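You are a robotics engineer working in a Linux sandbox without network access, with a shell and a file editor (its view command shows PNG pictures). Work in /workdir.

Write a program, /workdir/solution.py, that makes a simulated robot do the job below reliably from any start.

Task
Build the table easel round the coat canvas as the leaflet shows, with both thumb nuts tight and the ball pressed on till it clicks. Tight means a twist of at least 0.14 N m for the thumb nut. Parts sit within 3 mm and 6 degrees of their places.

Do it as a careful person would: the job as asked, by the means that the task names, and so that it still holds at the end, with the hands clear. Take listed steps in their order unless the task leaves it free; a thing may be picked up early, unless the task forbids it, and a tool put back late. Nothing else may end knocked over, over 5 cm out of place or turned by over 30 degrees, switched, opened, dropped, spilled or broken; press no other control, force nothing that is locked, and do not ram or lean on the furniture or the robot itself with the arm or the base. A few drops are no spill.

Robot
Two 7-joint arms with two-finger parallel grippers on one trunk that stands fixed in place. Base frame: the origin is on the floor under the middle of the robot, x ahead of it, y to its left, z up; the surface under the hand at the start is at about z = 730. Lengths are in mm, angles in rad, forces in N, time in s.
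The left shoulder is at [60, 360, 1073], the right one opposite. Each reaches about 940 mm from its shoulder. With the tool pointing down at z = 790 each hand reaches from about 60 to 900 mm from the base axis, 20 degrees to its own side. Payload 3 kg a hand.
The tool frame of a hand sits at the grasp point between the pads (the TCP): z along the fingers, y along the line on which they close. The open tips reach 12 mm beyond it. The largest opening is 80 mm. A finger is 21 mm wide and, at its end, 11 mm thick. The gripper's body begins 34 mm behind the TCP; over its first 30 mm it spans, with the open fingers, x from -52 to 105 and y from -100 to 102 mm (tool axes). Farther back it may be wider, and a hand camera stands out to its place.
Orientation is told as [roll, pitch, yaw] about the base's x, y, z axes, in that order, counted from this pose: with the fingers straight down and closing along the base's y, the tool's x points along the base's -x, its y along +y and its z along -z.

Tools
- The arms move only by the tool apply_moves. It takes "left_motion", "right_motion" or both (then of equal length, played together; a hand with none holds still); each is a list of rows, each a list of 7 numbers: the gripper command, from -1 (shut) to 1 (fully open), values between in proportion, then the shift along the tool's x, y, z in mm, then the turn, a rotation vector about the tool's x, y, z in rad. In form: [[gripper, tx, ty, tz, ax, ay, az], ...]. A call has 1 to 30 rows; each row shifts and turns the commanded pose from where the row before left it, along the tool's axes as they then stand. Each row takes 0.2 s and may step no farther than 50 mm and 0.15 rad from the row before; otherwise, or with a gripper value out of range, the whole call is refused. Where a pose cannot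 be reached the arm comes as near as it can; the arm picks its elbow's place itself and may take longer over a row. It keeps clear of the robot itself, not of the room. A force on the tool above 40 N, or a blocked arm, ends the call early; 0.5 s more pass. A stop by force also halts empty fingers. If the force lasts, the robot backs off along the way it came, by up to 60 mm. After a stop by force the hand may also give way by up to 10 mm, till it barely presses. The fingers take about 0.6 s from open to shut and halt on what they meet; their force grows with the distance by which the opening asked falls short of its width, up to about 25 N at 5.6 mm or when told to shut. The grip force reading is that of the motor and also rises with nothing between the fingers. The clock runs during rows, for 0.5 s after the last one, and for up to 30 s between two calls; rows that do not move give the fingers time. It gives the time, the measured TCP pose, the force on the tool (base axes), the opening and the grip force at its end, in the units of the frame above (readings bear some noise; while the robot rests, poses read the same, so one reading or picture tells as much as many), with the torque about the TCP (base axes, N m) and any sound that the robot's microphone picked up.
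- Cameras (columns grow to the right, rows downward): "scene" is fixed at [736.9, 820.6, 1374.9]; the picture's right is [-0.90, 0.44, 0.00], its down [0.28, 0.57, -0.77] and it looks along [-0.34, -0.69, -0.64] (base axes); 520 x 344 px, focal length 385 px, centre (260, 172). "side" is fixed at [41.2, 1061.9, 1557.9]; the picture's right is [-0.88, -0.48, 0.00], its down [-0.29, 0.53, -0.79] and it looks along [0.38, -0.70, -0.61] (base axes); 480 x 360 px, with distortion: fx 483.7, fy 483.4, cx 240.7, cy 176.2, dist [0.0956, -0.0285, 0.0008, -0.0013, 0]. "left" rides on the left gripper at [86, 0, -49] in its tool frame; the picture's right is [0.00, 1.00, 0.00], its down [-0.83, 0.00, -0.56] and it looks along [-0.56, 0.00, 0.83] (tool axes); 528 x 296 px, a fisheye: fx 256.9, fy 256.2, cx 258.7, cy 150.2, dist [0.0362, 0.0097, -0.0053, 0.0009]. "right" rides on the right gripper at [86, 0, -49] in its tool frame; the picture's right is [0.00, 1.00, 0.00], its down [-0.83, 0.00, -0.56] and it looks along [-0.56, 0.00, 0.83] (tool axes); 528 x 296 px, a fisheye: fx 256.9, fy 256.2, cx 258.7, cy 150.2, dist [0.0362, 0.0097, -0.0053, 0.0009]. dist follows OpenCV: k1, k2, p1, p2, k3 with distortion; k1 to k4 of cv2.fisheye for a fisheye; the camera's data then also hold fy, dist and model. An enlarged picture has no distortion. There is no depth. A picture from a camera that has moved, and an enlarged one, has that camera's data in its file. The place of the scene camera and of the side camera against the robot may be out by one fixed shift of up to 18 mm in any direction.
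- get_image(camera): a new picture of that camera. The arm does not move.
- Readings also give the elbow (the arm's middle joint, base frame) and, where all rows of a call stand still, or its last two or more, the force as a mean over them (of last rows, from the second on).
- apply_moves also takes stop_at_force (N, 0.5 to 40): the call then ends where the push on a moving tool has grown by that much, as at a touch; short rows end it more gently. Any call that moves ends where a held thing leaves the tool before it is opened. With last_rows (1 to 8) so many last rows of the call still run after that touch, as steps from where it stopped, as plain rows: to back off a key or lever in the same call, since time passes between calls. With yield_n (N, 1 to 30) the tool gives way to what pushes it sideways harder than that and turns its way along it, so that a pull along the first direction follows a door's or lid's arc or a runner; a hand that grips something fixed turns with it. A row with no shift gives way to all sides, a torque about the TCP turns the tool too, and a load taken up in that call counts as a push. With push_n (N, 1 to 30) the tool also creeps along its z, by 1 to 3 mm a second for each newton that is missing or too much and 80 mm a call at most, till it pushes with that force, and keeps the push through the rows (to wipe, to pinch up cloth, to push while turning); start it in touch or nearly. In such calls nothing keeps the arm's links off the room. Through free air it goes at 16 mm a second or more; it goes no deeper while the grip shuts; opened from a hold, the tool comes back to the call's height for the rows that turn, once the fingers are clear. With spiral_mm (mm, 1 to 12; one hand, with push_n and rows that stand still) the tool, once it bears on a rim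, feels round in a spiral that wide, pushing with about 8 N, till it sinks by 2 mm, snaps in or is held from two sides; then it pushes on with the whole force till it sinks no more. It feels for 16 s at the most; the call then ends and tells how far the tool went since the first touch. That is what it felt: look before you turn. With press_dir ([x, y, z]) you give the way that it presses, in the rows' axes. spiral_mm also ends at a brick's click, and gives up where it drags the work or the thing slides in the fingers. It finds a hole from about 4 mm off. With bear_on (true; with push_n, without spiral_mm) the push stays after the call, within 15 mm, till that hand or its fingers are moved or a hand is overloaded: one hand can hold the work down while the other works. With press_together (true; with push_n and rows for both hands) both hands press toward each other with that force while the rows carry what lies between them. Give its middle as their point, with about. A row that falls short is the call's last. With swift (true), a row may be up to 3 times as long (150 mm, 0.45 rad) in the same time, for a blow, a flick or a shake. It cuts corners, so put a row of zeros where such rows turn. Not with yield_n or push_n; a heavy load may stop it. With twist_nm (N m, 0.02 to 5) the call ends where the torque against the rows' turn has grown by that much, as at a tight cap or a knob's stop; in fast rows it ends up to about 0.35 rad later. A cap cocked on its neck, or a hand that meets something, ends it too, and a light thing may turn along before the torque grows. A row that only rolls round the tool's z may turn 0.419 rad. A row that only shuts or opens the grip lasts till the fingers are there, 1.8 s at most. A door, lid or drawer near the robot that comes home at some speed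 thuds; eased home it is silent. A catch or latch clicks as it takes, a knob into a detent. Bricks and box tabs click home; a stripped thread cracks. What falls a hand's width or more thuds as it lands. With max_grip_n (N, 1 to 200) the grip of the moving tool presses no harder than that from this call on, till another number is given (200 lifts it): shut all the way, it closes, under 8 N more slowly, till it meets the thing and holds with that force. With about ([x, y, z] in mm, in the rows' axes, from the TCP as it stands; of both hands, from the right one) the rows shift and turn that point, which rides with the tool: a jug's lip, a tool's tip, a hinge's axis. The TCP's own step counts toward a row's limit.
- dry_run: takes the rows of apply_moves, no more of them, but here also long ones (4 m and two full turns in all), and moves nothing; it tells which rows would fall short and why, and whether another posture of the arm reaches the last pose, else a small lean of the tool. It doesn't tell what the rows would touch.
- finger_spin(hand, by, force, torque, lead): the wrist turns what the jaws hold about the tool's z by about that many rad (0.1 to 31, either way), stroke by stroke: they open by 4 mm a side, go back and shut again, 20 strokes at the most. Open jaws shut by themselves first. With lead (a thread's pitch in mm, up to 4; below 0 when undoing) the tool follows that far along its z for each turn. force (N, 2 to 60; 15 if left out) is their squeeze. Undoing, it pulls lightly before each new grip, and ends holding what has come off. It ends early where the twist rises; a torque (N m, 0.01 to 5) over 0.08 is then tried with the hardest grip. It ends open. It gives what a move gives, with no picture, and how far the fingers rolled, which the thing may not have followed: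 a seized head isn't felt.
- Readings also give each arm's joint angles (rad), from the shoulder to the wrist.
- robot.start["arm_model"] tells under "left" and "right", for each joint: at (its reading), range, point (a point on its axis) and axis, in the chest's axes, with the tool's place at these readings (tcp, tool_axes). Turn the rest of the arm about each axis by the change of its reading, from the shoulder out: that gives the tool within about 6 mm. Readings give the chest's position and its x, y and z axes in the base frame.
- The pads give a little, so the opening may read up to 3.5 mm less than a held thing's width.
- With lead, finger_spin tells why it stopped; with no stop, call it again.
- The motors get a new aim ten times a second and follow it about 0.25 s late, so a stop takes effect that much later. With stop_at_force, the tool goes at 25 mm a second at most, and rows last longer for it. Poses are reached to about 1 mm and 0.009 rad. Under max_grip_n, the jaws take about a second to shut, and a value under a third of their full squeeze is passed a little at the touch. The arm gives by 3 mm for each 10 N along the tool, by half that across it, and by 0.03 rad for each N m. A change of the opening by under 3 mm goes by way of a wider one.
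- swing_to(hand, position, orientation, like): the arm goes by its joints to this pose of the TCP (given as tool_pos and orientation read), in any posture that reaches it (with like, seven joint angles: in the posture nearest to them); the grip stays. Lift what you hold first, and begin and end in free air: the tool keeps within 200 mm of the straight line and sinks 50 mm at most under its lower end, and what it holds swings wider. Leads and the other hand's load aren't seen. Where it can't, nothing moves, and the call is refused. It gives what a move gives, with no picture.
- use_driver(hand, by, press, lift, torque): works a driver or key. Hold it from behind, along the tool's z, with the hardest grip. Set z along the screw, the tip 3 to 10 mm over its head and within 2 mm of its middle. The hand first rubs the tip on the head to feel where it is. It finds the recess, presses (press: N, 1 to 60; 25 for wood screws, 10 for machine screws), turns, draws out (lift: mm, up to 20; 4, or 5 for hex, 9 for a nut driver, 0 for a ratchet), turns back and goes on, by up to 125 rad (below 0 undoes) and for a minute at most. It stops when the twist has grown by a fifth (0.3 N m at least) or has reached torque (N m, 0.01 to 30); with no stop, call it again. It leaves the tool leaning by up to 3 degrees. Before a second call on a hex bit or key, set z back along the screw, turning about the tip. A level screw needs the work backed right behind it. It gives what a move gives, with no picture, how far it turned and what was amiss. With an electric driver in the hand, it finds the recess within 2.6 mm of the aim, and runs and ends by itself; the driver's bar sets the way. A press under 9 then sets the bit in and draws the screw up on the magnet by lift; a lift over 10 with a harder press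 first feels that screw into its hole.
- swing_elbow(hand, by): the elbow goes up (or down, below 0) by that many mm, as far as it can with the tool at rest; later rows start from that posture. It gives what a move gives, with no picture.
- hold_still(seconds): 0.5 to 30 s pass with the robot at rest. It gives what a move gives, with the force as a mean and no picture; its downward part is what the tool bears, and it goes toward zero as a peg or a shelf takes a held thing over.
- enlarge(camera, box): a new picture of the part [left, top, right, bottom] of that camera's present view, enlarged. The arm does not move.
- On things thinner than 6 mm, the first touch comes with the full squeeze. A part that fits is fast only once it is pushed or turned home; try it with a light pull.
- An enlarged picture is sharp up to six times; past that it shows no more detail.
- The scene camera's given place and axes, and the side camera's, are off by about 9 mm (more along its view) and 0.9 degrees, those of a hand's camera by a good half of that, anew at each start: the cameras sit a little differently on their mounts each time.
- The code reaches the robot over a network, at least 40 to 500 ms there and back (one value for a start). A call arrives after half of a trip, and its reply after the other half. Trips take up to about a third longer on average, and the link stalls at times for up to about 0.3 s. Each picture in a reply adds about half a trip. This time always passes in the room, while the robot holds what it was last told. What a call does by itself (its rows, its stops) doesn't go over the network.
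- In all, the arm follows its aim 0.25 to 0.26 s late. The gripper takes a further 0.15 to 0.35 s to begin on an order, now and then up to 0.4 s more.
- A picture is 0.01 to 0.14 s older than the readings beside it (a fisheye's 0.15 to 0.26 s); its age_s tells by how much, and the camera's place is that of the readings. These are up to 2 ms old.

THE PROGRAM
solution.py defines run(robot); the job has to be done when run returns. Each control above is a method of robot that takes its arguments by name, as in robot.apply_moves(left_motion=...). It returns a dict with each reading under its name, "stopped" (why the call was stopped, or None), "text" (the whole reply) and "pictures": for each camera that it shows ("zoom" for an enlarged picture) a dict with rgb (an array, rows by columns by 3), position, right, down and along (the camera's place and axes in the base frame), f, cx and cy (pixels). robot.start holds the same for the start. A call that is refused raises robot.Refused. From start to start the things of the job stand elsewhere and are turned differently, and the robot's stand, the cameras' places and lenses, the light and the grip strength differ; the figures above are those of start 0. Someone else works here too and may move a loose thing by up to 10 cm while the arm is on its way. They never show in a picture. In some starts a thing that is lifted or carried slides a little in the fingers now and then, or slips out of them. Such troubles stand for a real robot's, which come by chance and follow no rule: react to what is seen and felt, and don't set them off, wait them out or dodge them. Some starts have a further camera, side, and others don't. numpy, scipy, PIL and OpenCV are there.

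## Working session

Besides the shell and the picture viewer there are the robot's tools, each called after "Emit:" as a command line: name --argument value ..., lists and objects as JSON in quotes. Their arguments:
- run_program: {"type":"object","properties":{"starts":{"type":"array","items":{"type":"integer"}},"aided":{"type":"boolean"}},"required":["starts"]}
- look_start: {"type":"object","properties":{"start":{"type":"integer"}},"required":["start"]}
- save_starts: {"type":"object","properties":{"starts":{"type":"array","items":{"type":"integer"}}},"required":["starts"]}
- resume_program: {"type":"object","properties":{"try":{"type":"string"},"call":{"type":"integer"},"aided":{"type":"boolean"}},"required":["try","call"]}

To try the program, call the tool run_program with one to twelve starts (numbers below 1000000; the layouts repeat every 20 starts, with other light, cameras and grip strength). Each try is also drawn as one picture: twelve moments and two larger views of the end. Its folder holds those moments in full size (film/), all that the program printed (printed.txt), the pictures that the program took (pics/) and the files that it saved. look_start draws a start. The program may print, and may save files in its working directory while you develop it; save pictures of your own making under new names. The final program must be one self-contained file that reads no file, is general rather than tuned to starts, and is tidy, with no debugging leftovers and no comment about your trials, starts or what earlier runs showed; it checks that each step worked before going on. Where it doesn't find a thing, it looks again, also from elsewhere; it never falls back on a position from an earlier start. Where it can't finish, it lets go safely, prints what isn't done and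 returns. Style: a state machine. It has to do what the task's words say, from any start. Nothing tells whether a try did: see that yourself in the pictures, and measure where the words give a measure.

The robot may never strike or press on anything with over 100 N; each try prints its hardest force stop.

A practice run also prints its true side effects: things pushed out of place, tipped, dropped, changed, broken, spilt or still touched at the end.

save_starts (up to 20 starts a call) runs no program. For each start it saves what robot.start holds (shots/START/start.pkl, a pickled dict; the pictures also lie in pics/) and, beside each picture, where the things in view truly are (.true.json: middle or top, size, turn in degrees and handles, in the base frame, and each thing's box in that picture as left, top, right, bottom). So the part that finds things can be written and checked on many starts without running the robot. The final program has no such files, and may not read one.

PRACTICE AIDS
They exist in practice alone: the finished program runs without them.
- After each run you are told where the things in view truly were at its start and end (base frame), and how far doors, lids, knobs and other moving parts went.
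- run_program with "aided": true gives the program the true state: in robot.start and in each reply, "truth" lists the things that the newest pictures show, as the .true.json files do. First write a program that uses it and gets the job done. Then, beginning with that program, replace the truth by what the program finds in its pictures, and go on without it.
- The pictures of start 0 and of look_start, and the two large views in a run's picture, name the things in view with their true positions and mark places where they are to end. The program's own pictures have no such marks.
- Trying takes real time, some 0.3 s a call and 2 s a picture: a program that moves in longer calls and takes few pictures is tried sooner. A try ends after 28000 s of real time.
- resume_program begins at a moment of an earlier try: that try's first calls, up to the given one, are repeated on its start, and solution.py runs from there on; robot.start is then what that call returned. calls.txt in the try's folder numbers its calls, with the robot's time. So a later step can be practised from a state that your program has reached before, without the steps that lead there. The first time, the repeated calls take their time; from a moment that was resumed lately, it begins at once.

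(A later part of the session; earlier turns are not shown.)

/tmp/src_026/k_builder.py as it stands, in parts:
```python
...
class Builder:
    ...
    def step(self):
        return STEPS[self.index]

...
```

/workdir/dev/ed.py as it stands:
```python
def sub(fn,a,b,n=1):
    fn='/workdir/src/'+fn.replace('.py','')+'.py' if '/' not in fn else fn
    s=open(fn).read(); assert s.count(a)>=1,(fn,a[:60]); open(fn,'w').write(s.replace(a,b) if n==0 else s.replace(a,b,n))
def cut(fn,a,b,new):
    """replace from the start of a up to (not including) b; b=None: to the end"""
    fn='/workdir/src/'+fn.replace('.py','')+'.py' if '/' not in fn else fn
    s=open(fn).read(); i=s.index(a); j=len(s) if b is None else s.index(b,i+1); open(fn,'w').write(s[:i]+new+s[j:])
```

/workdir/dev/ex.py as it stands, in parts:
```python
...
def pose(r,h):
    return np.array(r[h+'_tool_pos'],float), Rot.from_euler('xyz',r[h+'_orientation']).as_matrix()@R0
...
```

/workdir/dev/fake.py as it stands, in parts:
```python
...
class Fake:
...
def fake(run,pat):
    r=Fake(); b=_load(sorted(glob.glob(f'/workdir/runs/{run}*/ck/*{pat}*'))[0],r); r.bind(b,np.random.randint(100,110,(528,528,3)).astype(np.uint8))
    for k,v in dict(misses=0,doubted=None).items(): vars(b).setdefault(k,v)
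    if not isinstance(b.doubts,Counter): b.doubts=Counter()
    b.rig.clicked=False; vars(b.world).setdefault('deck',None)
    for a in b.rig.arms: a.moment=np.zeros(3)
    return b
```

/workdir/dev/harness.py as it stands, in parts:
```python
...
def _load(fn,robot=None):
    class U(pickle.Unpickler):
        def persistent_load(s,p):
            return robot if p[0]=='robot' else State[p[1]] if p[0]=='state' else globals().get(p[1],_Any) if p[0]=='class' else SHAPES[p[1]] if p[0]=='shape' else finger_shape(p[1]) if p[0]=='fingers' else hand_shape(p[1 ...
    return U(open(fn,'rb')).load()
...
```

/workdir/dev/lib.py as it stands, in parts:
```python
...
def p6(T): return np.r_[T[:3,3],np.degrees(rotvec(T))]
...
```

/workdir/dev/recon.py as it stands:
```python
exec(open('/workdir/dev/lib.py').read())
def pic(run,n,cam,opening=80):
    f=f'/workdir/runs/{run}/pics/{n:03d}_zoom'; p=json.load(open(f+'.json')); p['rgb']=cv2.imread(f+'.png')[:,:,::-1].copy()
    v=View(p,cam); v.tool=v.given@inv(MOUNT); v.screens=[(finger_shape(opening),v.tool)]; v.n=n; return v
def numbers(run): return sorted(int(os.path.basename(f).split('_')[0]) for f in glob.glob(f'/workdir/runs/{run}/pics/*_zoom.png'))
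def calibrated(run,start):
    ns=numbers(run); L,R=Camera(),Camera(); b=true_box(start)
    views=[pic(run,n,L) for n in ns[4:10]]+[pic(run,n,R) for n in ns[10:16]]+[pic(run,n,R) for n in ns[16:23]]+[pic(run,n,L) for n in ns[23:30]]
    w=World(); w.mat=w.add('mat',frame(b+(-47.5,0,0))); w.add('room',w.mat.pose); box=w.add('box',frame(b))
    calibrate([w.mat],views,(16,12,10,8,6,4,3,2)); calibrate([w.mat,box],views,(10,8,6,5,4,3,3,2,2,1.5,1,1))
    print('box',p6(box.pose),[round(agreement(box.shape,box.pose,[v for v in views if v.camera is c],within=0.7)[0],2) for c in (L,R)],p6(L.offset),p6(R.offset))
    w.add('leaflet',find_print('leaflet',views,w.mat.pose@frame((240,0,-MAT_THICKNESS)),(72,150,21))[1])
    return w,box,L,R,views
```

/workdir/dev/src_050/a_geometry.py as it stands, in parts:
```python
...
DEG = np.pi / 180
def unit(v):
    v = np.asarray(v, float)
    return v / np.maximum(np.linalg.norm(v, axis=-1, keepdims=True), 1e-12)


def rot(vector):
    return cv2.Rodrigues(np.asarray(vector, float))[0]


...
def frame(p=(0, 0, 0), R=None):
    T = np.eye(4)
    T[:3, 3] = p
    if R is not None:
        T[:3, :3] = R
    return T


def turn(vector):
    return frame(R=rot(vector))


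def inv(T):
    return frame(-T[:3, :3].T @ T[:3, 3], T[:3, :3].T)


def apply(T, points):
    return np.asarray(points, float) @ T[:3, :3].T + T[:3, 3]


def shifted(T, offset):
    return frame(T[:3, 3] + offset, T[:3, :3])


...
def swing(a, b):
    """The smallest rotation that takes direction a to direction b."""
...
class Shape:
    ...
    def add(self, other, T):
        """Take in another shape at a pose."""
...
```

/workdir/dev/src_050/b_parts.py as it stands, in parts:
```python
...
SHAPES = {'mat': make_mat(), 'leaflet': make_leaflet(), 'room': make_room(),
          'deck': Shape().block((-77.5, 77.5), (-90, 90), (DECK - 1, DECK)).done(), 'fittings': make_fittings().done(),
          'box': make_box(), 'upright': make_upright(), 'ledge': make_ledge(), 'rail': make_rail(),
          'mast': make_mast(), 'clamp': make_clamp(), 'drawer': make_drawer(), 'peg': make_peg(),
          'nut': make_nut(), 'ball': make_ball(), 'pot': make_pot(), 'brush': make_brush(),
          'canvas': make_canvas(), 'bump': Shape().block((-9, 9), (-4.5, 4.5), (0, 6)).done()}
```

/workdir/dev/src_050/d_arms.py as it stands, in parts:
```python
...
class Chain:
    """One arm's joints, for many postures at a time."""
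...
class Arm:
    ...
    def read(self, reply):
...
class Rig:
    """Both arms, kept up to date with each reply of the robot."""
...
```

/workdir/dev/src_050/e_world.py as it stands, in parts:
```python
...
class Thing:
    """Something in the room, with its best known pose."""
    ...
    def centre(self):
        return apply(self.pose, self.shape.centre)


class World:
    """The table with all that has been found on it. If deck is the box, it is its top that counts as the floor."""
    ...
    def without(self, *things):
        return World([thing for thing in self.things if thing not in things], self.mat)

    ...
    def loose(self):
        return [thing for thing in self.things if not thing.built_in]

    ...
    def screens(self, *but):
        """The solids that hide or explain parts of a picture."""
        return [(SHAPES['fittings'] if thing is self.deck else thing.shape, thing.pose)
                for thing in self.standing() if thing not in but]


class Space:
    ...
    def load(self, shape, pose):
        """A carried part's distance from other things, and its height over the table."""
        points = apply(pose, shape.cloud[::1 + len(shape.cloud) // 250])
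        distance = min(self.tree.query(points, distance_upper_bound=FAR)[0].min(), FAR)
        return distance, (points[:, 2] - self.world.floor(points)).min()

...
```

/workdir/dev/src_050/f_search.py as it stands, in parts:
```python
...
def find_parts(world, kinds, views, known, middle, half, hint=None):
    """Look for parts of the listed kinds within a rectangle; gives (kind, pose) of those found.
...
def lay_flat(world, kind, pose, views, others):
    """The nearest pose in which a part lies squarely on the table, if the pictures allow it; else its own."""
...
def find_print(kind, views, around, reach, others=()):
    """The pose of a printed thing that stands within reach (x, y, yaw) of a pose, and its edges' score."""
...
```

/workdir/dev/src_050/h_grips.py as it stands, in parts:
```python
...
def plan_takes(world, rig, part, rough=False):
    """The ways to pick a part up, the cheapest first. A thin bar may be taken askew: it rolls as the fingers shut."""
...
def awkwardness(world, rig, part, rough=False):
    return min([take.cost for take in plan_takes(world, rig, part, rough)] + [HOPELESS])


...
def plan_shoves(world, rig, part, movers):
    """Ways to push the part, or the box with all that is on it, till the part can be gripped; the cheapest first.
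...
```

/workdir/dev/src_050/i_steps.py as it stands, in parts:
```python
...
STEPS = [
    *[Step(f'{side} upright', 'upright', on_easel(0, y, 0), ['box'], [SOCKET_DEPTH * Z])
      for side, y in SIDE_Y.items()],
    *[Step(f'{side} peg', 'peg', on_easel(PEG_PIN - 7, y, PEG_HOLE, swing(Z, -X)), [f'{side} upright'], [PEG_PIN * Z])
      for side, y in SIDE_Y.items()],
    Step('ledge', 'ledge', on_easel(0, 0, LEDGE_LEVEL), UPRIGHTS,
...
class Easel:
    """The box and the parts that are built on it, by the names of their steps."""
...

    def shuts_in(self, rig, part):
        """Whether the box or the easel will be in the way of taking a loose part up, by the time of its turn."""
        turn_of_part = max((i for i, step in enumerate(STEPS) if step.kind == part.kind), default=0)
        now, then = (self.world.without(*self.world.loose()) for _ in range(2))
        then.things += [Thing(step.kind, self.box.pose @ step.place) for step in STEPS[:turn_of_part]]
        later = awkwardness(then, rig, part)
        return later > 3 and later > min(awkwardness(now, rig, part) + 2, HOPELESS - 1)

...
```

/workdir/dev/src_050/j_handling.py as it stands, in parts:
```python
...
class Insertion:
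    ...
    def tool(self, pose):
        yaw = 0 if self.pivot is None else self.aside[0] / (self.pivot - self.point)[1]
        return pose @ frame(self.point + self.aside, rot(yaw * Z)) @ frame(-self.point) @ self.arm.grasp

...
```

View /workdir/view/f.png

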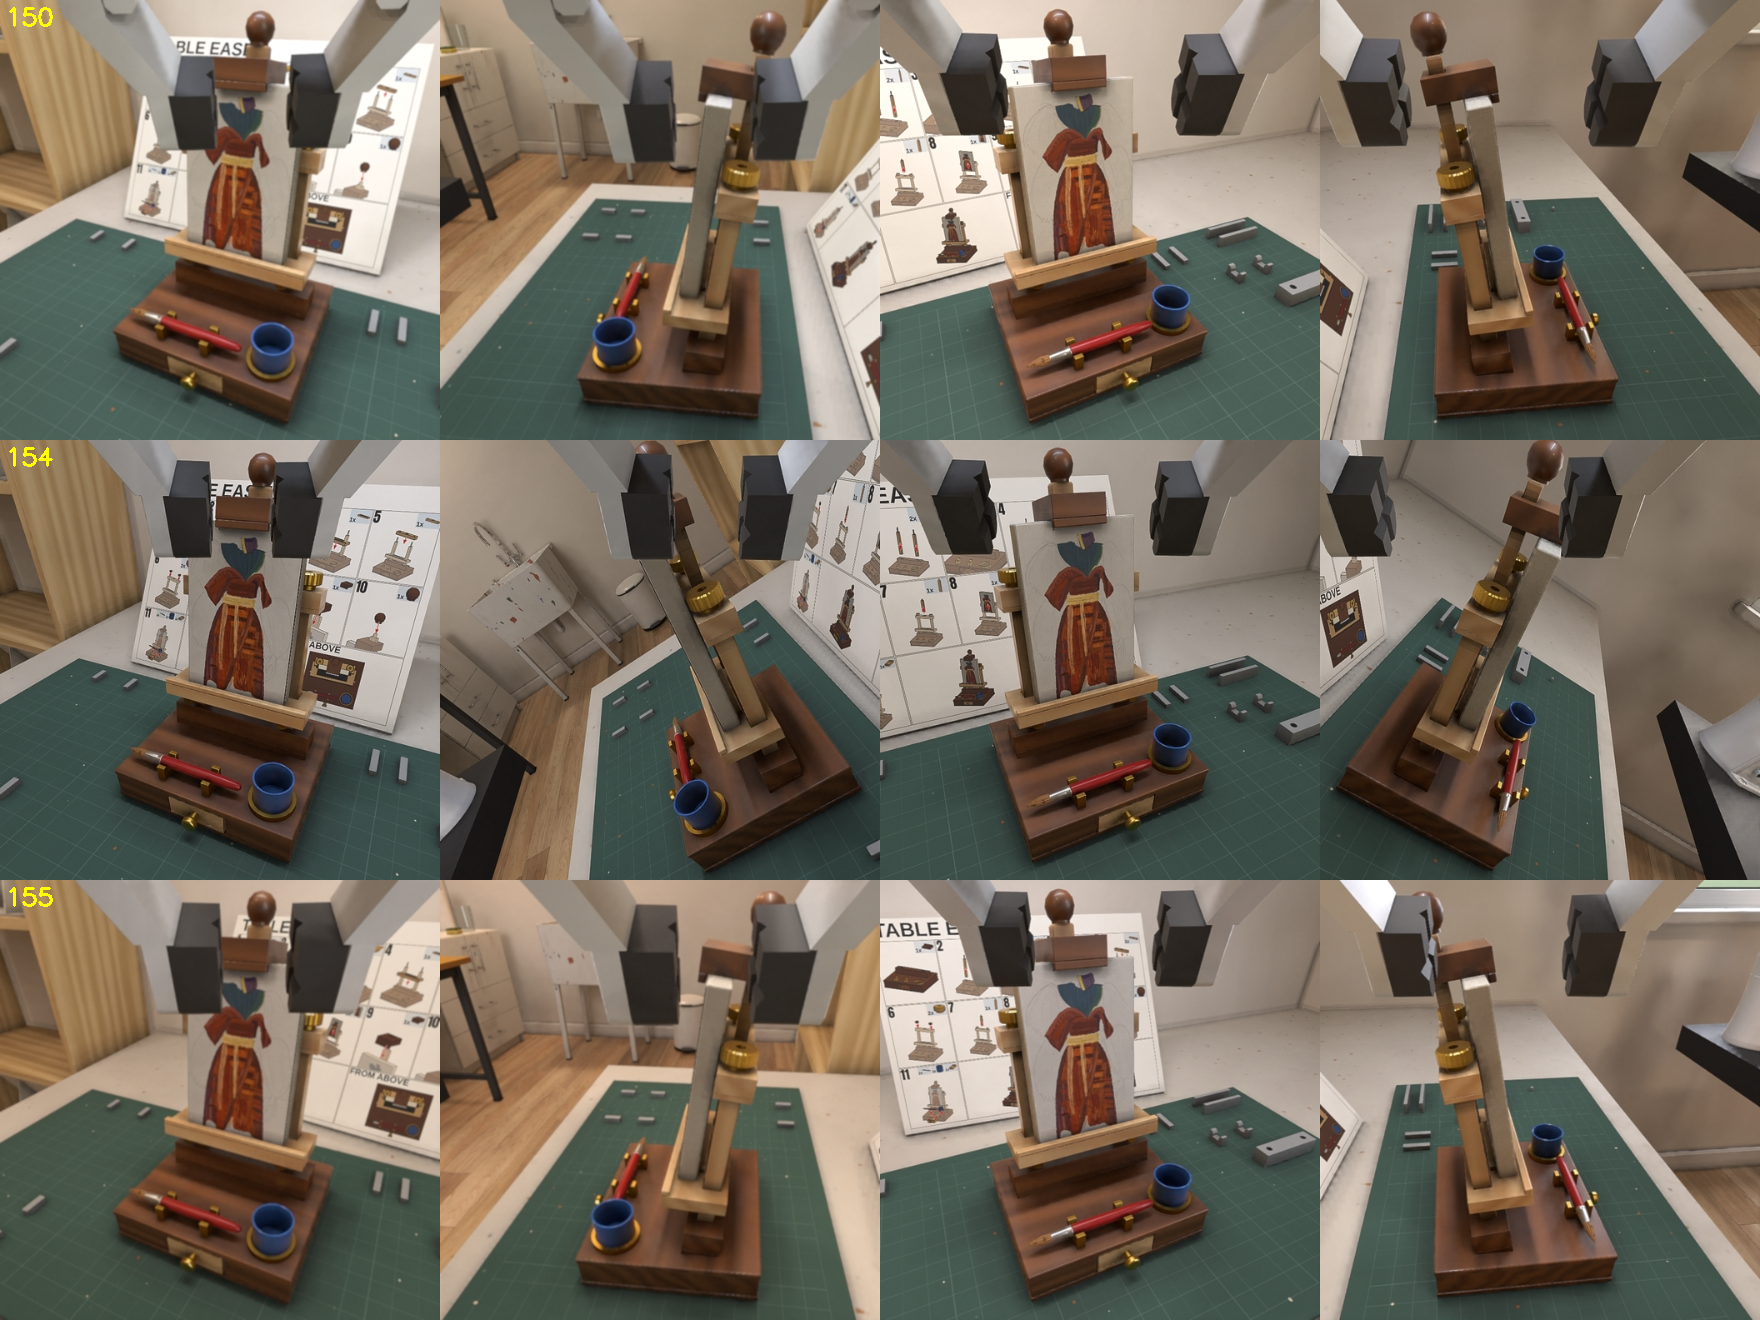

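```bash
cd /workdir; cat > dev/r146.py <<'EOF'
exec(open('/workdir/dev/recon.py').read())
import types
run='050_start146'
w,box,L,R,sv=calibrated(run,146)
ns=numbers(run)
print([n for n in ns if n<110])
late=[n for n in ns if ns[29]<n<100]
for n in late: v=pic(run,n,L); print(n,v.tool[:3,3].round(),v.tool[:3,2].round(2))
w.add('canvas',find_print('canvas',sv,frame((770,-195,738)),(30,30,10))[1])
kinds=['upright','upright','peg','peg','ledge','rail','mast','clamp','drawer','pot','brush','nut','nut','ball']
for k,P in find_parts(w,kinds,sv,w.screens(),np.array([650,20,738.]),(300,560)): print(k,w.add(k,P).centre,P[:3,2])
pickle.dump(([(t.kind,t.pose,t.built_in) for t in w.things],L,R),open('/workdir/dev/w146.pkl','wb'))
EOF
time python3 dev/r146.py; awk '{printf "%s:%s:%s ", $1,int($2),substr($4,1,2)}' runs/050_start146/calls.txt | cut -c 500-920; sed -n 1,281p src/g_scout.py
```

```text
box [687.2   80.12 738.27  -0.     0.     0.08] [np.float64(0.89), np.float64(0.9)] [-6.89  2.43 -0.6  -0.14  0.32  0.42] [-0.63 -2.06 -7.55  0.23  0.64  0.03]
[7, 8, 9, 10, 15, 16, 19, 20, 24, 25, 30, 31, 35, 36, 39, 40, 44, 47, 51, 54, 62, 65, 73, 81, 84, 88, 91, 95, 98, 102, 106, 109]
knob [14.09 -7.2 ]
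knob [-7.2  14.25]
knob [-3.6  -7.14]
knob [-7.2 -3.6]
knob [-6.07 -1.3 ]
knob [-1.3  -6.08]
hole 0.0 [ 0.  0. -1.]
ledge [636.85 315.23 746.14] [-0.01 -0.    1.  ]
drawer [ 605.9  -351.27  740.97] [-0.01 -0.01  1.  ]
rail [715.05 316.48 746.13] [-0.02 -0.    1.  ]
upright [514.22 316.36 754.82] [ 0.   -1.   -0.01]
upright [566.47 316.86 753.84] [ 0. -1. -0.]
mast [775.11 316.89 754.43] [ 0. -1.  0.]
clamp [ 491.04 -225.82  746.12] [-0.12 -0.08  0.99]
pot [569.12  37.06 753.36] [ 0.04 -0.01  1.  ]
brush [ 692.09 -144.54  751.61] [0.02 0.01 1.  ]
nut [642.59 -98.33 744.9 ] [-0.01  0.02  1.  ]
nut [488.29 -11.09 744.89] [ 0.   -0.06  1.  ]
ball [577.24 -35.48 749.51] [-0.02 -0.    1.  ]
peg [792.16  -6.13 748.24] [ 0.92 -0.33 -0.23]
peg [ 635.23 -240.59  744.26] [-0.92 -0.4  -0.01]
9:sw 59:81:sw 60:83:sw 61:84:ho 62:85:en 63:88:sw 64:90:sw 65:92:sw 66:95:sw 67:96:ho 68:96:en 69:99:sw 70:100:ho 71:100:en 72:103:sw 73:104:ho 74:104:en 75:106:sw 76:107:ho 77:107:en 78:111:sw 79:112:ho 80:112:en 81:113:sw 82:114:ho 83:114:en 84:117:sw 85:118:ho 86:118:en 87:151:sw 88:152:ho 89:152:en 90:155:sw 91:156:ho 92:156:en 93:160:ap 94:162:sw 95:164:ho 96:164:en 97:166:ap 98:168:ap 99:170:ap 100:172:ap 101:17
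# ---------------------------------------------------------------------------
# Looking about with the hands' cameras
# ---------------------------------------------------------------------------

LOOSE = ('upright', 'upright', 'peg', 'peg', 'ledge', 'rail', 'nut', 'nut', 'mast', 'clamp', 'ball',
         'drawer', 'pot', 'brush')
CANVAS_STAND = frame((130, -275, 0))                   # on the mat
# Where the cameras stand over the mat, for each hand.
STATIONS = (((-240, 170), (-10, 170), (-130, -40)), ((-240, -300), (-10, -310), (-130, -140)))
# The views that tell how a camera sits on its hand: azimuth, elevation, distance.
ROUND_THE_BOX = ((-60, 50, 270), (-75, 30, 180), (0, 30, 270), (0, 55, 160), (75, 30, 180), (60, 50, 270), (0, 84, 270))


def direction(azimuth, elevation):
    """From a thing toward a viewer; azimuth 0 is the robot's side of it (degrees)."""
    a, e = azimuth * DEG, elevation * DEG
    return np.array([-np.cos(a) * np.cos(e), np.sin(a) * np.cos(e), np.sin(e)])


def outline_points(thing):
    return apply(thing.pose, thing.shape.cloud[::1 + len(thing.shape.cloud) // 40])


class Scout:
    """Finds the things on the table and keeps their poses up to date."""

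    def __init__(self, rig, world):
        self.rig, self.world = rig, world
        self.box = None
        self.sweeps = 0

    def take_turn(self, arm):
        """Send the other arm out of the way."""
        park(self.world, self.rig.other(arm))
        return arm

    def nearer_arm(self, point):
        return min(self.rig.arms, key=lambda arm: np.linalg.norm(arm.chain.points[1] - point))

    def first_look(self):
        """Find the mat from high up."""
        world, views = self.world, []
        for arm in self.rig.arms:
            arm.move(shifted(arm.pose, 60 * Z), pace=20)
        for ahead, aside in ((400, 260), (500, 340), (300, 200)):
            for arm in self.rig.arms[::-1]:
                travel(world, arm, frame((ahead, 0, TABLE_HEIGHT + 500) + aside * arm.outward, TOOL_DOWN)
                       @ turn(0.1 * Y))
            for arm, y in itertools.product(self.rig.arms, (-260, 260)):
                views.append(arm.picture(arm.pose[:3, 3] * (1, 1, 0) + (220, y, TABLE_HEIGHT), 900))
            pose = find_mat(views)
            if pose is not None:
                world.mat = world.add('mat', pose)
                world.add('room', pose)
                return views
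        raise Trouble('the work mat is not in sight')

    def sweep(self):
        """Pictures of the whole table, from other places each time."""
        views, phase = [], 2.4 * self.sweeps
        stray = 70 * min(self.sweeps, 1) * np.array([np.cos(phase), np.sin(phase)])
        self.sweeps += 1
        for arm, stations in zip(self.rig.arms, STATIONS):
            self.take_turn(arm)
            for station in stations:
                pose = frame(apply(self.world.mat.pose, (*(station + stray), 400)) + 86 * X, TOOL_DOWN) @ turn(0.12 * Y)
                inward = unit((arm.chain.points[1] - pose[:3, 3]) * (1, 1, 0))
                choices = [shifted(pose, d * inward) for d in range(0, 400, 15)]
                pose = choices[np.argmin(np.maximum(arm.chain.solve(np.array(choices))[1], 1.0))]
                if try_travel(self.world, arm, pose):
                    views += [arm.picture(pose[:3, 3] + (50, y, -400), 470) for y in (-170, 170)]
        return views

    def by_camera(self, views):
        return [[view for view in views if view.camera is arm.camera] for arm in self.rig.arms]

    def line_up_cameras(self, views):
        """A first guess of how the cameras sit: each is shifted till both show the mat in one place."""
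        poses = [find_mat(own) if own else None for own in self.by_camera(views)]
        if all(pose is not None for pose in poses):
            mat = self.world.mat.pose = between(*poses, 0.5)
            for own, pose in zip(self.by_camera(views), poses):
                own[0].camera.offset = own[0].camera.offset @ frame((mat - pose)[:3, 3] @ own[0].pose[:3, :3])
                for view in own:
                    view.correct()

    def table_area(self):
        return apply(self.world.mat.pose, (70, -110, 0)), (300, 560)

    def find_prints(self, views):
        """Set out the room, the leaflet and the canvas anew round the mat; tells whether they were seen."""
        world, mat = self.world, self.world.mat.pose
        canvas = find_canvas(views, mat @ CANVAS_STAND, 0.5)
        if canvas is None:
            return False
        world.forget('room', 'leaflet', 'canvas')
        world.add('room', mat)
        world.add('leaflet', find_print('leaflet', views, mat @ frame((240, 0, -MAT_THICKNESS)), (72, 150, 21))[1])
        world.add('canvas', canvas)
        return True

    def views_from(self, arm, stations, things, size):
        """Pictures of some things, from as near as the hand gets to each azimuth, elevation and distance."""
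        points, views = np.vstack([outline_points(thing) for thing in things]), []
        self.take_turn(arm)
        for azimuth, elevation, distance in stations:
            wish = direction(azimuth, elevation)
            if go_and_see(self.world, arm, points, distance,
                          lambda directions: 3 * np.linalg.norm(directions - wish, axis=1), things):
                views.append(arm.picture((points.min(0) + points.max(0)) / 2, size))
        return views

    def survey(self):
        """Find everything, and calibrate the cameras on it."""
        world = self.world
        for arm in self.rig.arms:
            arm.camera = Camera()
        first, views = self.first_look(), []
        for _ in range(3):
            views += self.sweep()
            self.line_up_cameras(views)
            calibrate([world.mat], views, (16, 12, 10, 8, 6, 4, 3, 2))
            for view in first:
                view.correct()
            found = self.find_prints(views + first) and find_parts(
                world, ['box'], views + first, world.screens(), *self.table_area())
            note('fixed', p6(world.mat.pose), found and len(found), len(views))  # dev
            if found:
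                break
            snap('fixed', views + first, [(SHAPES['mat'], world.mat.pose)])  # dev
        else:
            raise Trouble('the box or the canvas is not in sight')
        self.box = world.add('box', level(found[0][1]))
        for arm in self.rig.arms[::-1]:
            views += self.views_from(arm, ROUND_THE_BOX, [self.box], 290)
        calibrate([world.mat, self.box], views, (10, 8, 6, 5, 4, 3, 3, 2, 2, 1.5))
        shares = [agreement(self.box.shape, self.box.pose, own, within=0.7)[0] for own in self.by_camera(views)]
        note('calibrated', tuple(shares))  # dev
        if min(shares) < 0.75 - 0.04 * self.sweeps:
            raise Trouble('the two cameras do not agree about the box')
        self.find_prints(views)
        self.add_found(views, *self.table_area())
        sturdy = [part for part in world.loose() if MATERIAL.get(part.kind) == 'beech']
        calibrate([world.mat, self.box, *sturdy], views, (3, 2, 2, 1.5, 1, 1))
        self.search_blind_spots(views)

    def missing(self):
        return list((Counter(LOOSE) - Counter(thing.kind for thing in self.world.things)).elements())

    def add_found(self, views, middle, half):
        """Add the missing parts that the views show in a rectangle; those found make the rest easier to tell."""
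        found = True
        while found and self.missing():
            found = find_parts(self.world, self.missing(), views, self.world.screens(), middle, half)
            for kind, pose in found:
                self.world.add(kind, pose)

    def deck_level(self):
        return World(self.world.things, self.world.mat, self.box)

    def search_deck(self):
        """Look on top of the box for missing parts that may have dropped there."""
        kinds = [kind for kind in self.missing() if MATERIAL[kind] != MATERIAL['box']]
        if kinds:
            spots = apply(self.box.pose, list(itertools.product((-70, -35, 0, 62), (-80, -25, 25, 80), [DECK + 8])))
            deck, views = self.deck_level(), self.look_round(spots, 280, 250)
            for kind, pose in find_parts(deck, kinds, views, deck.screens(), spots.mean(0), (90, 95)):
                self.world.add(kind, pose)

    def search_blind_spots(self, views):
        """While parts are missing, look at the places that the views show worst."""
        world, (middle, half) = self.world, self.table_area()
        spots = middle + [(x, y, 0) for x in range(-half[0], half[0], 20) for y in range(-half[1], half[1], 20)]
        reach = np.min([np.linalg.norm(spots - arm.chain.points[1], axis=1) for arm in self.rig.arms], 0)
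        spots = spots[world.on_table(spots) & (reach < 900)] + 6 * Z
        spots = spots[~screened(middle + 1e5 * Z, spots, self.world.screens())]
        shown = np.linalg.norm(spots - self.box.centre, axis=1) / 400
        for _ in range(4):
            if not self.missing():
                return
            for view in views:
                seen = view.contains(view.project(spots), 10) & ~view.hidden(spots, self.world.screens())
                shown += seen * unit(view.eye - spots)[:, 2] ** 2
            patch = np.linalg.norm(spots - spots[shown.argmin()], axis=1) < 80
            shown[patch] += 1.5
            views = self.look_round(spots[patch], 300, 260)
            self.add_found(views, spots[patch].mean(0), (130, 130))

    def look_round(self, points, size, distance, but=()):
        """Two pictures of some points, from well separated directions if the hand gets there."""
        views, middle = [], points.mean(0)
        arm = self.take_turn(self.nearer_arm(middle))

        def dislike(directions):
            cost = 0.4 * np.abs(directions[:, 2] - (0.9 if views else 0.62))
            return cost + sum(5 * np.maximum(directions @ unit(view.eye - middle) - 0.62, 0) for view in views)

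        for _ in range(2):
            if go_and_see(self.world, arm, points, distance, dislike, but, elevations=(84, 68, 54, 41)):
                views.append(arm.picture(middle, size))
        return views

    def inspect(self, part):
        """Look closely at a loose part and renew its pose; gives the views, or None if it is gone."""
        radius = part.shape.radius
        views = self.look_round(outline_points(part), 2 * radius + 50, max(170, 2.6 * radius), [part])
        world = self.deck_level() if self.world.on_deck(part) else self.world
        others = world.screens(part)
        if part.kind == 'canvas':
            share, pose = find_print('canvas', views, self.world.stood(part.pose), (6, 6, 3), others)
            found = [('canvas', pose)] * bool(share > 0.6)
        else:
            kinds = ['peg', 'nut'] if MATERIAL[part.kind] == 'brass' else [part.kind]
            found = [(kind, lay_flat(world, kind, pose, views, others)) for kind, pose in
                     find_parts(world, kinds, views, others, part.centre, (radius + 30,) * 2, part)]
        if not found:
            return None
        before = part.centre
        part.kind, part.pose = found[0]
        for near in self.world.loose():
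            if 0 < np.linalg.norm(near.centre - part.centre) < radius + near.shape.radius + 30:
                near.pose = fit(near.shape, near.pose, views, (3, 2, 1.5, 1), (1.5, 1.5, 0.3, 0.003, 0.003, 0.02),
                                self.world.screens(near))
        return views if np.linalg.norm(part.centre - before) < 15 else self.inspect(part)

    def take_stock(self):
        """Forget where the loose parts were, and find them all anew."""
        views = self.sweep()
        self.world.things = [thing for thing in self.world.things if thing.built_in or thing.kind == 'canvas']
        self.add_found(views, *self.table_area())
        self.search_deck()
        self.search_blind_spots(views)

    def look_for(self, part):
        """Forget where a part was, and search round that place."""
        if part.kind == 'canvas':
            return self.look_for_canvas(part)
        self.world.things.remove(part)
        middle = np.r_[part.centre[:2], self.world.floor(part.centre)]
        patch = middle + [(x, y, 10) for x in range(-90, 91, 45) for y in range(-90, 91, 45)]
        self.add_found(self.look_round(patch, 420, 330), middle, (190, 190))
        if np.linalg.norm(middle - self.box.centre) < 170:
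            self.search_deck()

    def look_for_canvas(self, canvas):
        """Search from the front for the canvas standing upright, round its last place and round its stand."""
        for place in (self.world.stood(canvas.pose), self.world.mat.pose @ CANVAS_STAND):
            canvas.pose = place
            views = self.views_from(self.nearer_arm(canvas.centre), ((-35, 35, 380), (35, 35, 380)), [canvas], 430)
            snap('canvas', views, [(canvas.shape, place)])  # dev
            pose = find_canvas(views, place, 0.6, self.world.screens(canvas))
            if pose is not None:
                canvas.pose = self.world.stood(pose)
                return

    def find_box(self):
        """The box's pose, searched for round its last place."""
        middle = self.box.pose[:3, 3]
        patch = middle + [(x, y, 30) for x in (-130, 0, 130) for y in (-130, 0, 130)]
        views = self.look_round(patch, 560, 420, self.world.standing())
        others = [(part.shape, part.pose) for part in self.world.loose()]
        for _, pose in find_parts(self.world, ['box'], views, others, middle, (220, 220), self.box):
            return level(shifted(pose, (middle[2] - pose[2, 3]) * Z))
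        raise Trouble('the box is not in sight')

    def find(self, kind, near):
        """A loose part of a kind, freshly seen, with the views of it."""
        swept = False
        for _ in range(6):
            parts = [part for part in self.world.loose() if part.kind == kind]
            if parts:
                part = min(parts, key=lambda part: np.linalg.norm(part.centre - near))
                views = self.inspect(part)
                if not views:
                    self.look_for(part)
                elif part.kind == kind:
                    return part, views
            elif not swept:
                swept = True
                self.take_stock()
        raise Trouble(f'no {kind} is in sight')
real	0m29.557s
user	0m29.061s
sys	0m1.051s
```

```bash
cd /workdir; cat > dev/t146.py <<'EOF'
exec(open('/workdir/dev/recon.py').read())
import types
note=lambda *a:None
T,L,R=pickle.load(open('/workdir/dev/w146.pkl','rb'))
w=World()
for k,P,bi in T: w.add(k,P).built_in=bi
w.mat=w.things[0]; box=next(t for t in w.things if t.kind=='box'); e=Easel(w,box)
peg=min((t for t in w.things if t.kind=='peg'),key=lambda t:-t.centre[0])
views=[pic('050_start146',n,c,80) for n,c in ((95,R),(98,R))]
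rig=Rig(types.SimpleNamespace(start=pickle.load(open('/workdir/shots/6/start.pkl','rb'))))
if __name__=='__main__':
    print('peg',p6(peg.pose),peg.centre,peg.pose[:3,2], 'canvas',[p6(t.pose) for t in w.things if t.kind=='canvas'])
    for n in (91,95,98,102): print(n,p6(pic('050_start146',n,R).tool))
    (k,P),=find_parts(w,['peg'],views,w.screens(peg),peg.centre,(50,50),peg); peg.pose=lay_flat(w,k,P,views,w.screens(peg)); print('peg',p6(peg.pose),peg.centre,peg.pose[:3,2])
    for nm,ww in (('all',w),('bare',w.without(*[t for t in w.loose() if t is not peg])),('nocanvas',w.without(*[t for t in w.loose() if t.kind=='canvas'])),('noleaf',w.without(*[t for t in w.things if t.kind=='leaflet']))):
        t=time.time(); tk=plan_takes(ww,rig,peg,True); print(nm,len(tk),[(round(o.cost,1),o.arm.side,o.grip.width) for o in tk[:3]],round(time.time()-t,1))
    for mv in ([peg],[box]):
        t=time.time(); ps=plan_shoves(w,rig,peg,mv); print(mv[0].kind,len(ps),[(round(o.cost,1),round(o.before.cost,1),o.arm.side,(o.tool-o.before.tool)[:2,3].round()) for o in ps[:8]],round(time.time()-t,1))
    print('shuts',e.shuts_in(rig,peg))
    pickle.dump(peg.pose,open('/workdir/dev/peg146.pkl','wb'))
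EOF
time python3 dev/t146.py; sed -n 1,158p src/b_parts.py | grep -n -i -A8 "leaflet\|'peg'"; python3 - <<'EOF'
import cv2,numpy as np
ims=[cv2.resize(cv2.imread(f'/workdir/runs/050_start146/pics/{n:03d}_zoom.png'),(400,400))[::-1,::-1].copy() for n in (95,98,213,218,258,263,386,413)]
cv2.imwrite('/workdir/view/f.png',np.vstack([np.hstack(ims[:4]),np.hstack(ims[4:])]))
EOF
```

```text
peg [774.31   0.39 752.63 130.24 -25.21 104.17] [792.16  -6.13 748.24] [ 0.92 -0.33 -0.23] canvas [array([ 770.17, -195.74,  738.06,   -0.05,   -0.12,    0.48])]
91 [675.77  80.76 844.39   0.09 179.08  -0.84]
95 [675.07 122.23 846.81 101.13 139.34  -9.45]
98 [665.95 150.36 933.31 105.38 145.31  -1.78]
102 [ 723.82   81.26  959.83    0.38 -162.75    1.23]
peg [786.73  15.47 747.88 119.28 -33.55 100.32] [803.06   5.34 744.58] [ 0.84 -0.52 -0.17]
all 8 [(np.float64(2.7), 'left', 12.7), (np.float64(3.0), 'left', 12.7), (np.float64(3.0), 'left', 12.7)] 1.3
bare 8 [(np.float64(2.7), 'left', 12.7), (np.float64(3.0), 'left', 12.7), (np.float64(3.0), 'left', 12.7)] 0.9
nocanvas 8 [(np.float64(2.7), 'left', 12.7), (np.float64(3.0), 'left', 12.7), (np.float64(3.0), 'left', 12.7)] 0.9
noleaf 9 [(np.float64(2.7), 'left', 12.7), (np.float64(2.9), 'left', 12.7), (np.float64(3.0), 'left', 12.7)] 0.8
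peg 11 [(np.float64(2.9), np.float64(0.4), 'left', array([  0., -35.])), (np.float64(3.0), np.float64(0.4), 'right', array([ 0., 35.])), (np.float64(3.3), np.float64(1.4), 'left', array([-18., -30.])), (np.float64(3.6), np.float64(1.2), 'left', array([  0., -65.])), (np.float64(3.8), np.float64(1.0), 'left', array([18., 30.])), (np.float64(4.7), np.float64(2.3), 'left', array([32., 56.])), (np.float64(5.1), np.float64(2.2), 'left', array([ 0., 65.])), (np.float64(7.0), np.float64(3.5), 'left', array([-30., -17.]))] 16.0
box 6 [(np.float64(2.6), np.float64(0.0), 'left', array([-0., 32.])), (np.float64(2.6), np.float64(0.0), 'left', array([-0., 46.])), (np.float64(3.0), np.float64(0.0), 'left', array([  0., -46.])), (np.float64(3.0), np.float64(0.0), 'left', array([  0., -32.])), (np.float64(30.0), np.float64(0.0), 'right', array([32.,  0.])), (np.float64(30.0), np.float64(0.0), 'right', array([46.,  0.]))] 9.6
shuts True
13:PAGE = turn(30 * DEG * Y)                              # how the leaflet leans
14-PEG_HOLE, SHOULDER, STUD_TOP = 35.7, 138.0, 166.0      # over an upright's foot
15-PEG_PIN, PEG_HEAD = 17.5, (0, 0, 28.2)                 # the length of its pin, and the middle of its head
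16-BALL_MIDDLE = 11.8
17-TRAY_MIDDLE, KNOB = (59.25, 0, 11), (-10.2, 0, 11)     # of the drawer
18-
19-
20-def make_fittings():
21-    """What stands on the box: the socket block, the pot's ring and the brush's clips."""
--
134:def make_leaflet():
135:    """The leaflet on its stand; the origin is on the table, under the middle of its lower edge."""
136-    page = Shape(10.0).block((0, 4), (-210, 210), (6, 306), edges='').rectangle(0, (-210, 210), (6, 306))
137-    for z in (14.5, 102, 189, 276.5):
138-        page.line((0, -201, z), (0, 201, z))
139-    for y, z in ((-201.5, 14.5), (-121, 102), (-40.3, 14.5), (40.3, 102), (121, 14.5), (201.5, 14.5)):
140-        page.line((0, y, z), (0, y, 276.5))
141-    page.step = 3.0
142-    page.rectangle(0, (-158, -83), (23, 85))
143-    return Shape().add(page, PAGE).block((0, 190), (-210, 210), (0, 4), edges='').done(9.0)
--
153:SHAPES = {'mat': make_mat(), 'leaflet': make_leaflet(), 'room': make_room(),
154-          'deck': Shape().block((-77.5, 77.5), (-90, 90), (DECK - 1, DECK)).done(), 'fittings': make_fittings().done(),
155-          'box': make_box(), 'upright': make_upright(), 'ledge': make_ledge(), 'rail': make_rail(),
156:          'mast': make_mast(), 'clamp': make_clamp(), 'drawer': make_drawer(), 'peg': make_peg(),
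157-          'nut': make_nut(), 'ball': make_ball(), 'pot': make_pot(), 'brush': make_brush(),
158-          'canvas': make_canvas(), 'bump': Shape().block((-9, 9), (-4.5, 4.5), (0, 6)).done()}
real	0m32.293s
user	0m32.284s
sys	0m0.199s
```

View /workdir/view/f.png

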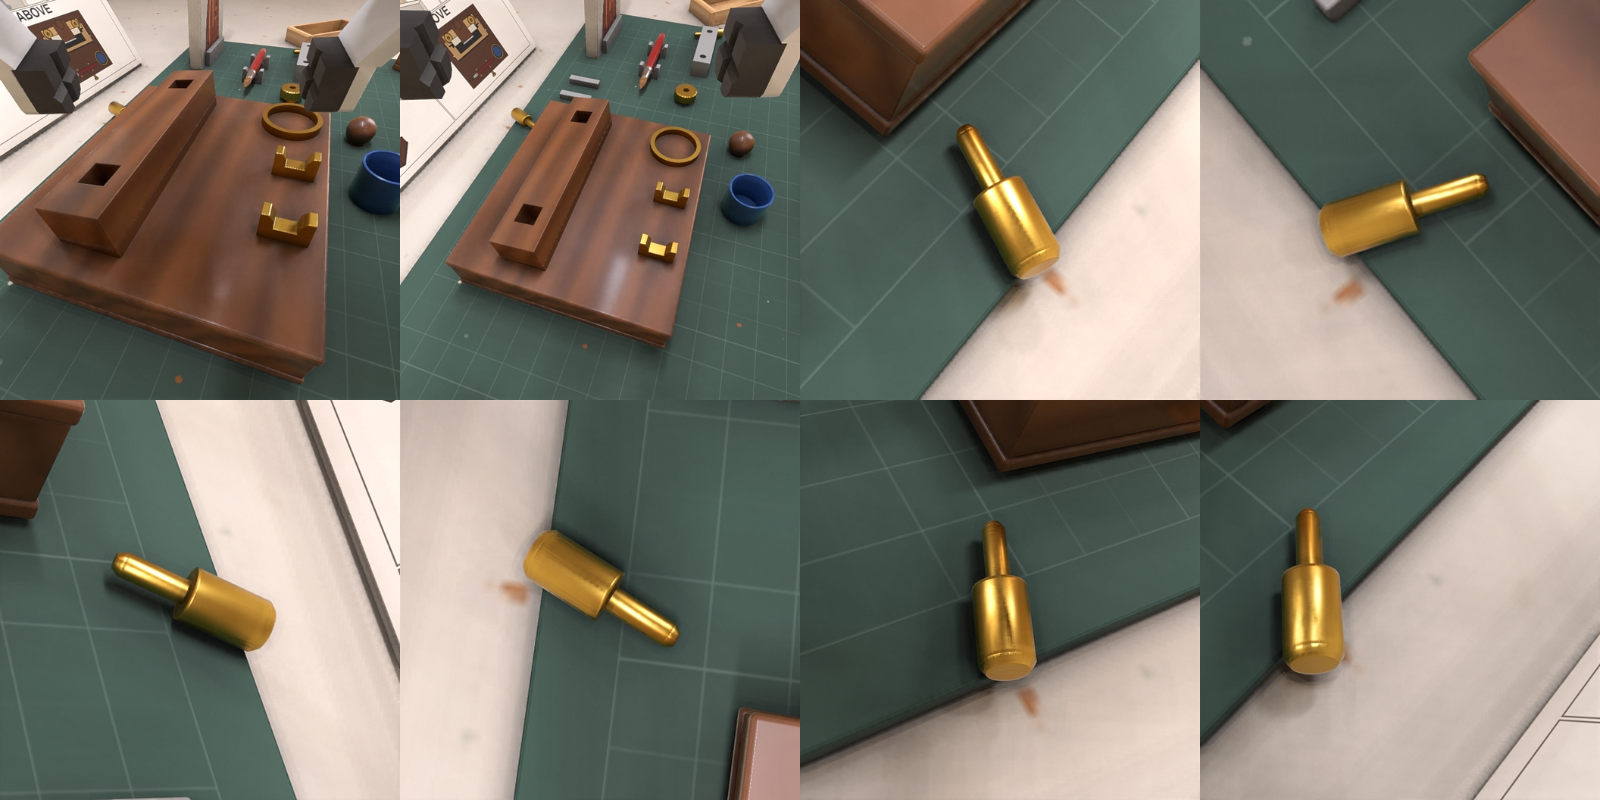

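```bash
cd /workdir; cat > dev/u146.py <<'EOF'
__name__='x'
exec(open('/workdir/dev/t146.py').read())
def lie(x,y,hd): 
    return frame((x,y,744.3),rot(hd*DEG*Z)@swing(Z,X))@frame(-SHAPES['peg'].centre)
now=w.without(*w.loose()); then=w.without(*w.loose()); then.things+=[Thing(s.kind,box.pose@s.place) for s in STEPS[:3]]
for nm,P in (('est',peg.pose),('true',lie(794,-5,-25)),('t2',lie(794,-5,-35)),('t3',lie(794,-5,-15)),('flip',lie(794,-5,155)),('t4',lie(798,-8,-25))):
    peg.pose=P; tk=plan_takes(then,rig,peg)
    print(nm,round(awkwardness(now,rig,peg),1),[(round(o.cost,1),o.arm.side,o.tool[:3,2].round(2)) for o in tk[:2]],e.shuts_in(rig,peg))
# the end state
ups=[t for t in w.things if t.kind=='upright']
box.pose=frame((688.5,110.5,738.2),rot(-2.3*DEG*Z))
for s,t in zip(STEPS[:2],ups): t.pose=box.pose@s.place; t.built_in=True; e.parts[s.name]=t; print(t.centre)
for label,ns in (('after shift',(258,263)),('end',(586,593))):
    views=[pic('050_start146',n,R,60) for n in ns]
    (k,P),=find_parts(w,['peg'],views,w.screens(peg),np.array([800,-3,744.]),(50,50),peg); peg.pose=lay_flat(w,k,P,views,w.screens(peg)); print(label,'peg',peg.centre,peg.pose[:3,2])
    if label=='end': w=w.without(*[t for t in w.things if t.kind=='canvas'])
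    for fl in (1,0):
        if not fl: old=Chain.flank; Chain.flank=lambda s,q:(np.zeros((0,3)),np.zeros(0))
        t=time.time(); tk=plan_takes(w,rig,peg,True); print(' flank',fl,len(tk),[(round(o.cost,1),o.arm.side,o.grip.width) for o in tk[:3]],round(time.time()-t,1))
        ps=plan_shoves(w,rig,peg,[peg]); print(' shoves',len(ps),[(round(o.cost,1),round(o.before.cost,1),o.arm.side,(o.tool-o.before.tool)[:2,3].round()) for o in ps[:8]],round(time.time()-t,1))
        if not fl: Chain.flank=old
pickle.dump([(t.kind,t.pose,t.built_in) for t in w.things],open('/workdir/dev/w146_end.pkl','wb'))
EOF
time python3 dev/u146.py
```

```text
est 1.7 [(np.float64(2.8), 'right', array([ 0.2 ,  0.18, -0.96]))] False
true 2.5 [] True
t2 2.8 [] True
t3 2.3 [] True
flip 2.5 [] True
t4 2.6 [] True
[724.61  59.01 861.48]
[728.63 158.93 861.48]
after shift peg [794.07  -3.72 743.96] [ 0.9  -0.44 -0.  ]
 flank 1 0 [] 1.0
 shoves 0 [] 15.8
 flank 0 0 [] 1.1
 shoves 0 [] 15.7
end peg [803.36  -3.09 744.26] [ 0.66 -0.75 -0.  ]
 flank 1 0 [] 1.2
 shoves 0 [] 17.7
 flank 0 0 [] 1.3
 shoves 0 [] 16.1
real	1m21.112s
user	1m20.107s
sys	0m0.189s
```

```bash
cd /workdir; cat > /tmp/e.py <<'EOF'
exec(open('/workdir/dev/ed.py').read())
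sub('i_steps','''    def shuts_in(self, rig, part):
        """Whether the box or the easel will be in the way of taking a loose part up, by the time of its turn."""
''','''    def shuts_in(self, rig, part, margin=8.0):
        """Whether the box, or the easel if it stood nearer by margin, is in the way of taking a part up in its turn."""
''')
sub('i_steps','''        then.things += [Thing(step.kind, self.box.pose @ step.place) for step in STEPS[:turn_of_part]]
''','''        nearer = shifted(self.box.pose, margin * unit((part.centre - self.box.centre) * (1, 1, 0)))
        then.things += [Thing(step.kind, nearer @ step.place) for step in STEPS[:turn_of_part]]
''')
EOF
python3 /tmp/e.py
cat > /tmp/t.py <<'EOF'
exec(open('/workdir/dev/fake.py').read())
part=int(sys.argv[1])
for f in sorted(glob.glob('/workdir/runs/04[67]_*/ck/*FORESEE*'))[part::2]:
    b=_load(f,Fake()); vars(b.world).setdefault('deck',None); out=[]; t=time.time()
    for p in b.world.loose():
        loc=apply(inv(b.easel.box.pose),p.centre)
        if np.hypot(loc[0]-50,loc[1])<260 and p.kind!='upright' and b.easel.shuts_in(b.rig,p,30):
            out.append((p.kind,loc[:2].round(),[m for m in (0,8,16) if b.easel.shuts_in(b.rig,p,m)][:1]))
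    print(f.split('runs/')[1][:12],out,round(time.time()-t),flush=True)
EOF
cat > /tmp/t3.py <<'EOF'
__name__='x'
exec(open('/workdir/dev/t146.py').read())
print([(m,e.shuts_in(rig,peg,m)) for m in (0,4,8,16,30)])
EOF
python3 /tmp/t3.py; (OMP_NUM_THREADS=1 timeout 250 python3 /tmp/t.py 0 > /tmp/o0 &  OMP_NUM_THREADS=1 timeout 250 python3 /tmp/t.py 1 > /tmp/o1; wait); cat /tmp/o0 /tmp/o1; cat dev/mc.py
```

```text
[(0, np.False_), (4, np.True_), (8, np.True_), (16, np.True_), (30, np.True_)]
047_start123 [] 12
047_start125 [] 6
047_start127 [] 7
047_start129 [] 7
047_start131 [] 6
047_start133 [] 12
047_start124 [] 14
047_start126 [('peg', array([106., -86.]), [0])] 18
047_start128 [] 8
047_start130 [] 7
047_start132 [] 10
exec(open('/workdir/dev/lib.py').read())
note=lambda *a:None
rng=np.random.default_rng(int(sys.argv[1])); t0=time.time(); out=open(f'/workdir/dev/mc_{sys.argv[1]}.txt','w')
cks=[f for f in glob.glob('/workdir/runs/047*/ck/*_PICK.pkl') if 'canvas' not in f and '_-_' not in f]
n=0
while time.time()-t0<float(sys.argv[2]):
    f=cks[rng.integers(len(cks))]; b=_load(f); w=b.world; part=b.part; box=b.easel.box; kind=part.kind
    if kind!=b.step.kind: continue
    sp=Space(w,b.rig.arms[0],but=[part],alone=True); others=World([t for t in w.things if t is not part and t.kind not in('mat',)],w.mat)
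    tree=cKDTree(apply(box.pose,box.shape.cloud))
    for _ in range(500):
        up=RESTS[kind][rng.integers(len(RESTS[kind]))] if rng.uniform()<0.5 else RESTS[kind][0]
        if kind=='peg' and rng.uniform()<0.9: up=X
        spot=box.pose[:3,3]+(*rng.uniform(-170,170,2),0); spot[2]=w.floor(spot)
        P=resting(kind,unit(up),rng.uniform(0,6.28),spot); pts=apply(P,part.shape.cloud)
        loc=apply(inv(box.pose),pts)
        if ((np.abs(loc[:,0])<78)&(np.abs(loc[:,1])<91)).any() or not w.on_table(pts).all(): continue
        if tree.query(pts)[0].min()<25 and sp.tree.query(pts)[0].min()>2: break
    else: continue
    part.pose=P; t=time.time(); n+=1
    a=awkwardness(w,b.rig,part); res='take'; c=a
    if a>9:
        r=awkwardness(w,b.rig,part,True); res,c='rough',r
        if r>9:
            s=[o.cost for o in plan_shoves(w,b.rig,part,[part])][:1] or [99]; res,c='shove',s[0]
            if s[0]>12:
                s2=[o.cost for o in plan_shoves(w,b.rig,part,list(b.easel.parts.values()))][:1] or [99]
                w2=w.without(*[x for x in w.loose() if x is not part])
                s3=min([o.cost for o in plan_shoves(w2,b.rig,part,[part])][:1]+[awkwardness(w2,b.rig,part,True)])
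                res,c=('box' if s2[0]<27 else 'clear' if s3<27 else 'shove' if s[0]<27 else 'rough' if r<27 else 'NONE'),(round(r,1),round(s[0],1),round(s2[0],1),round(s3,1))
    print(kind,res,c if isinstance(c,tuple) else round(c,1),f.split('/')[3][-3:],os.path.basename(f)[:4],'box',box.pose[:2,3].round(),'at',(part.centre-box.pose[:3,3]).round(),'rv',p6(P)[3:].round(),round(time.time()-t),file=out,flush=True)
    if res=='NONE': _dump(b,f'/workdir/dev/mc_{sys.argv[1]}_{n}.pkl')
```

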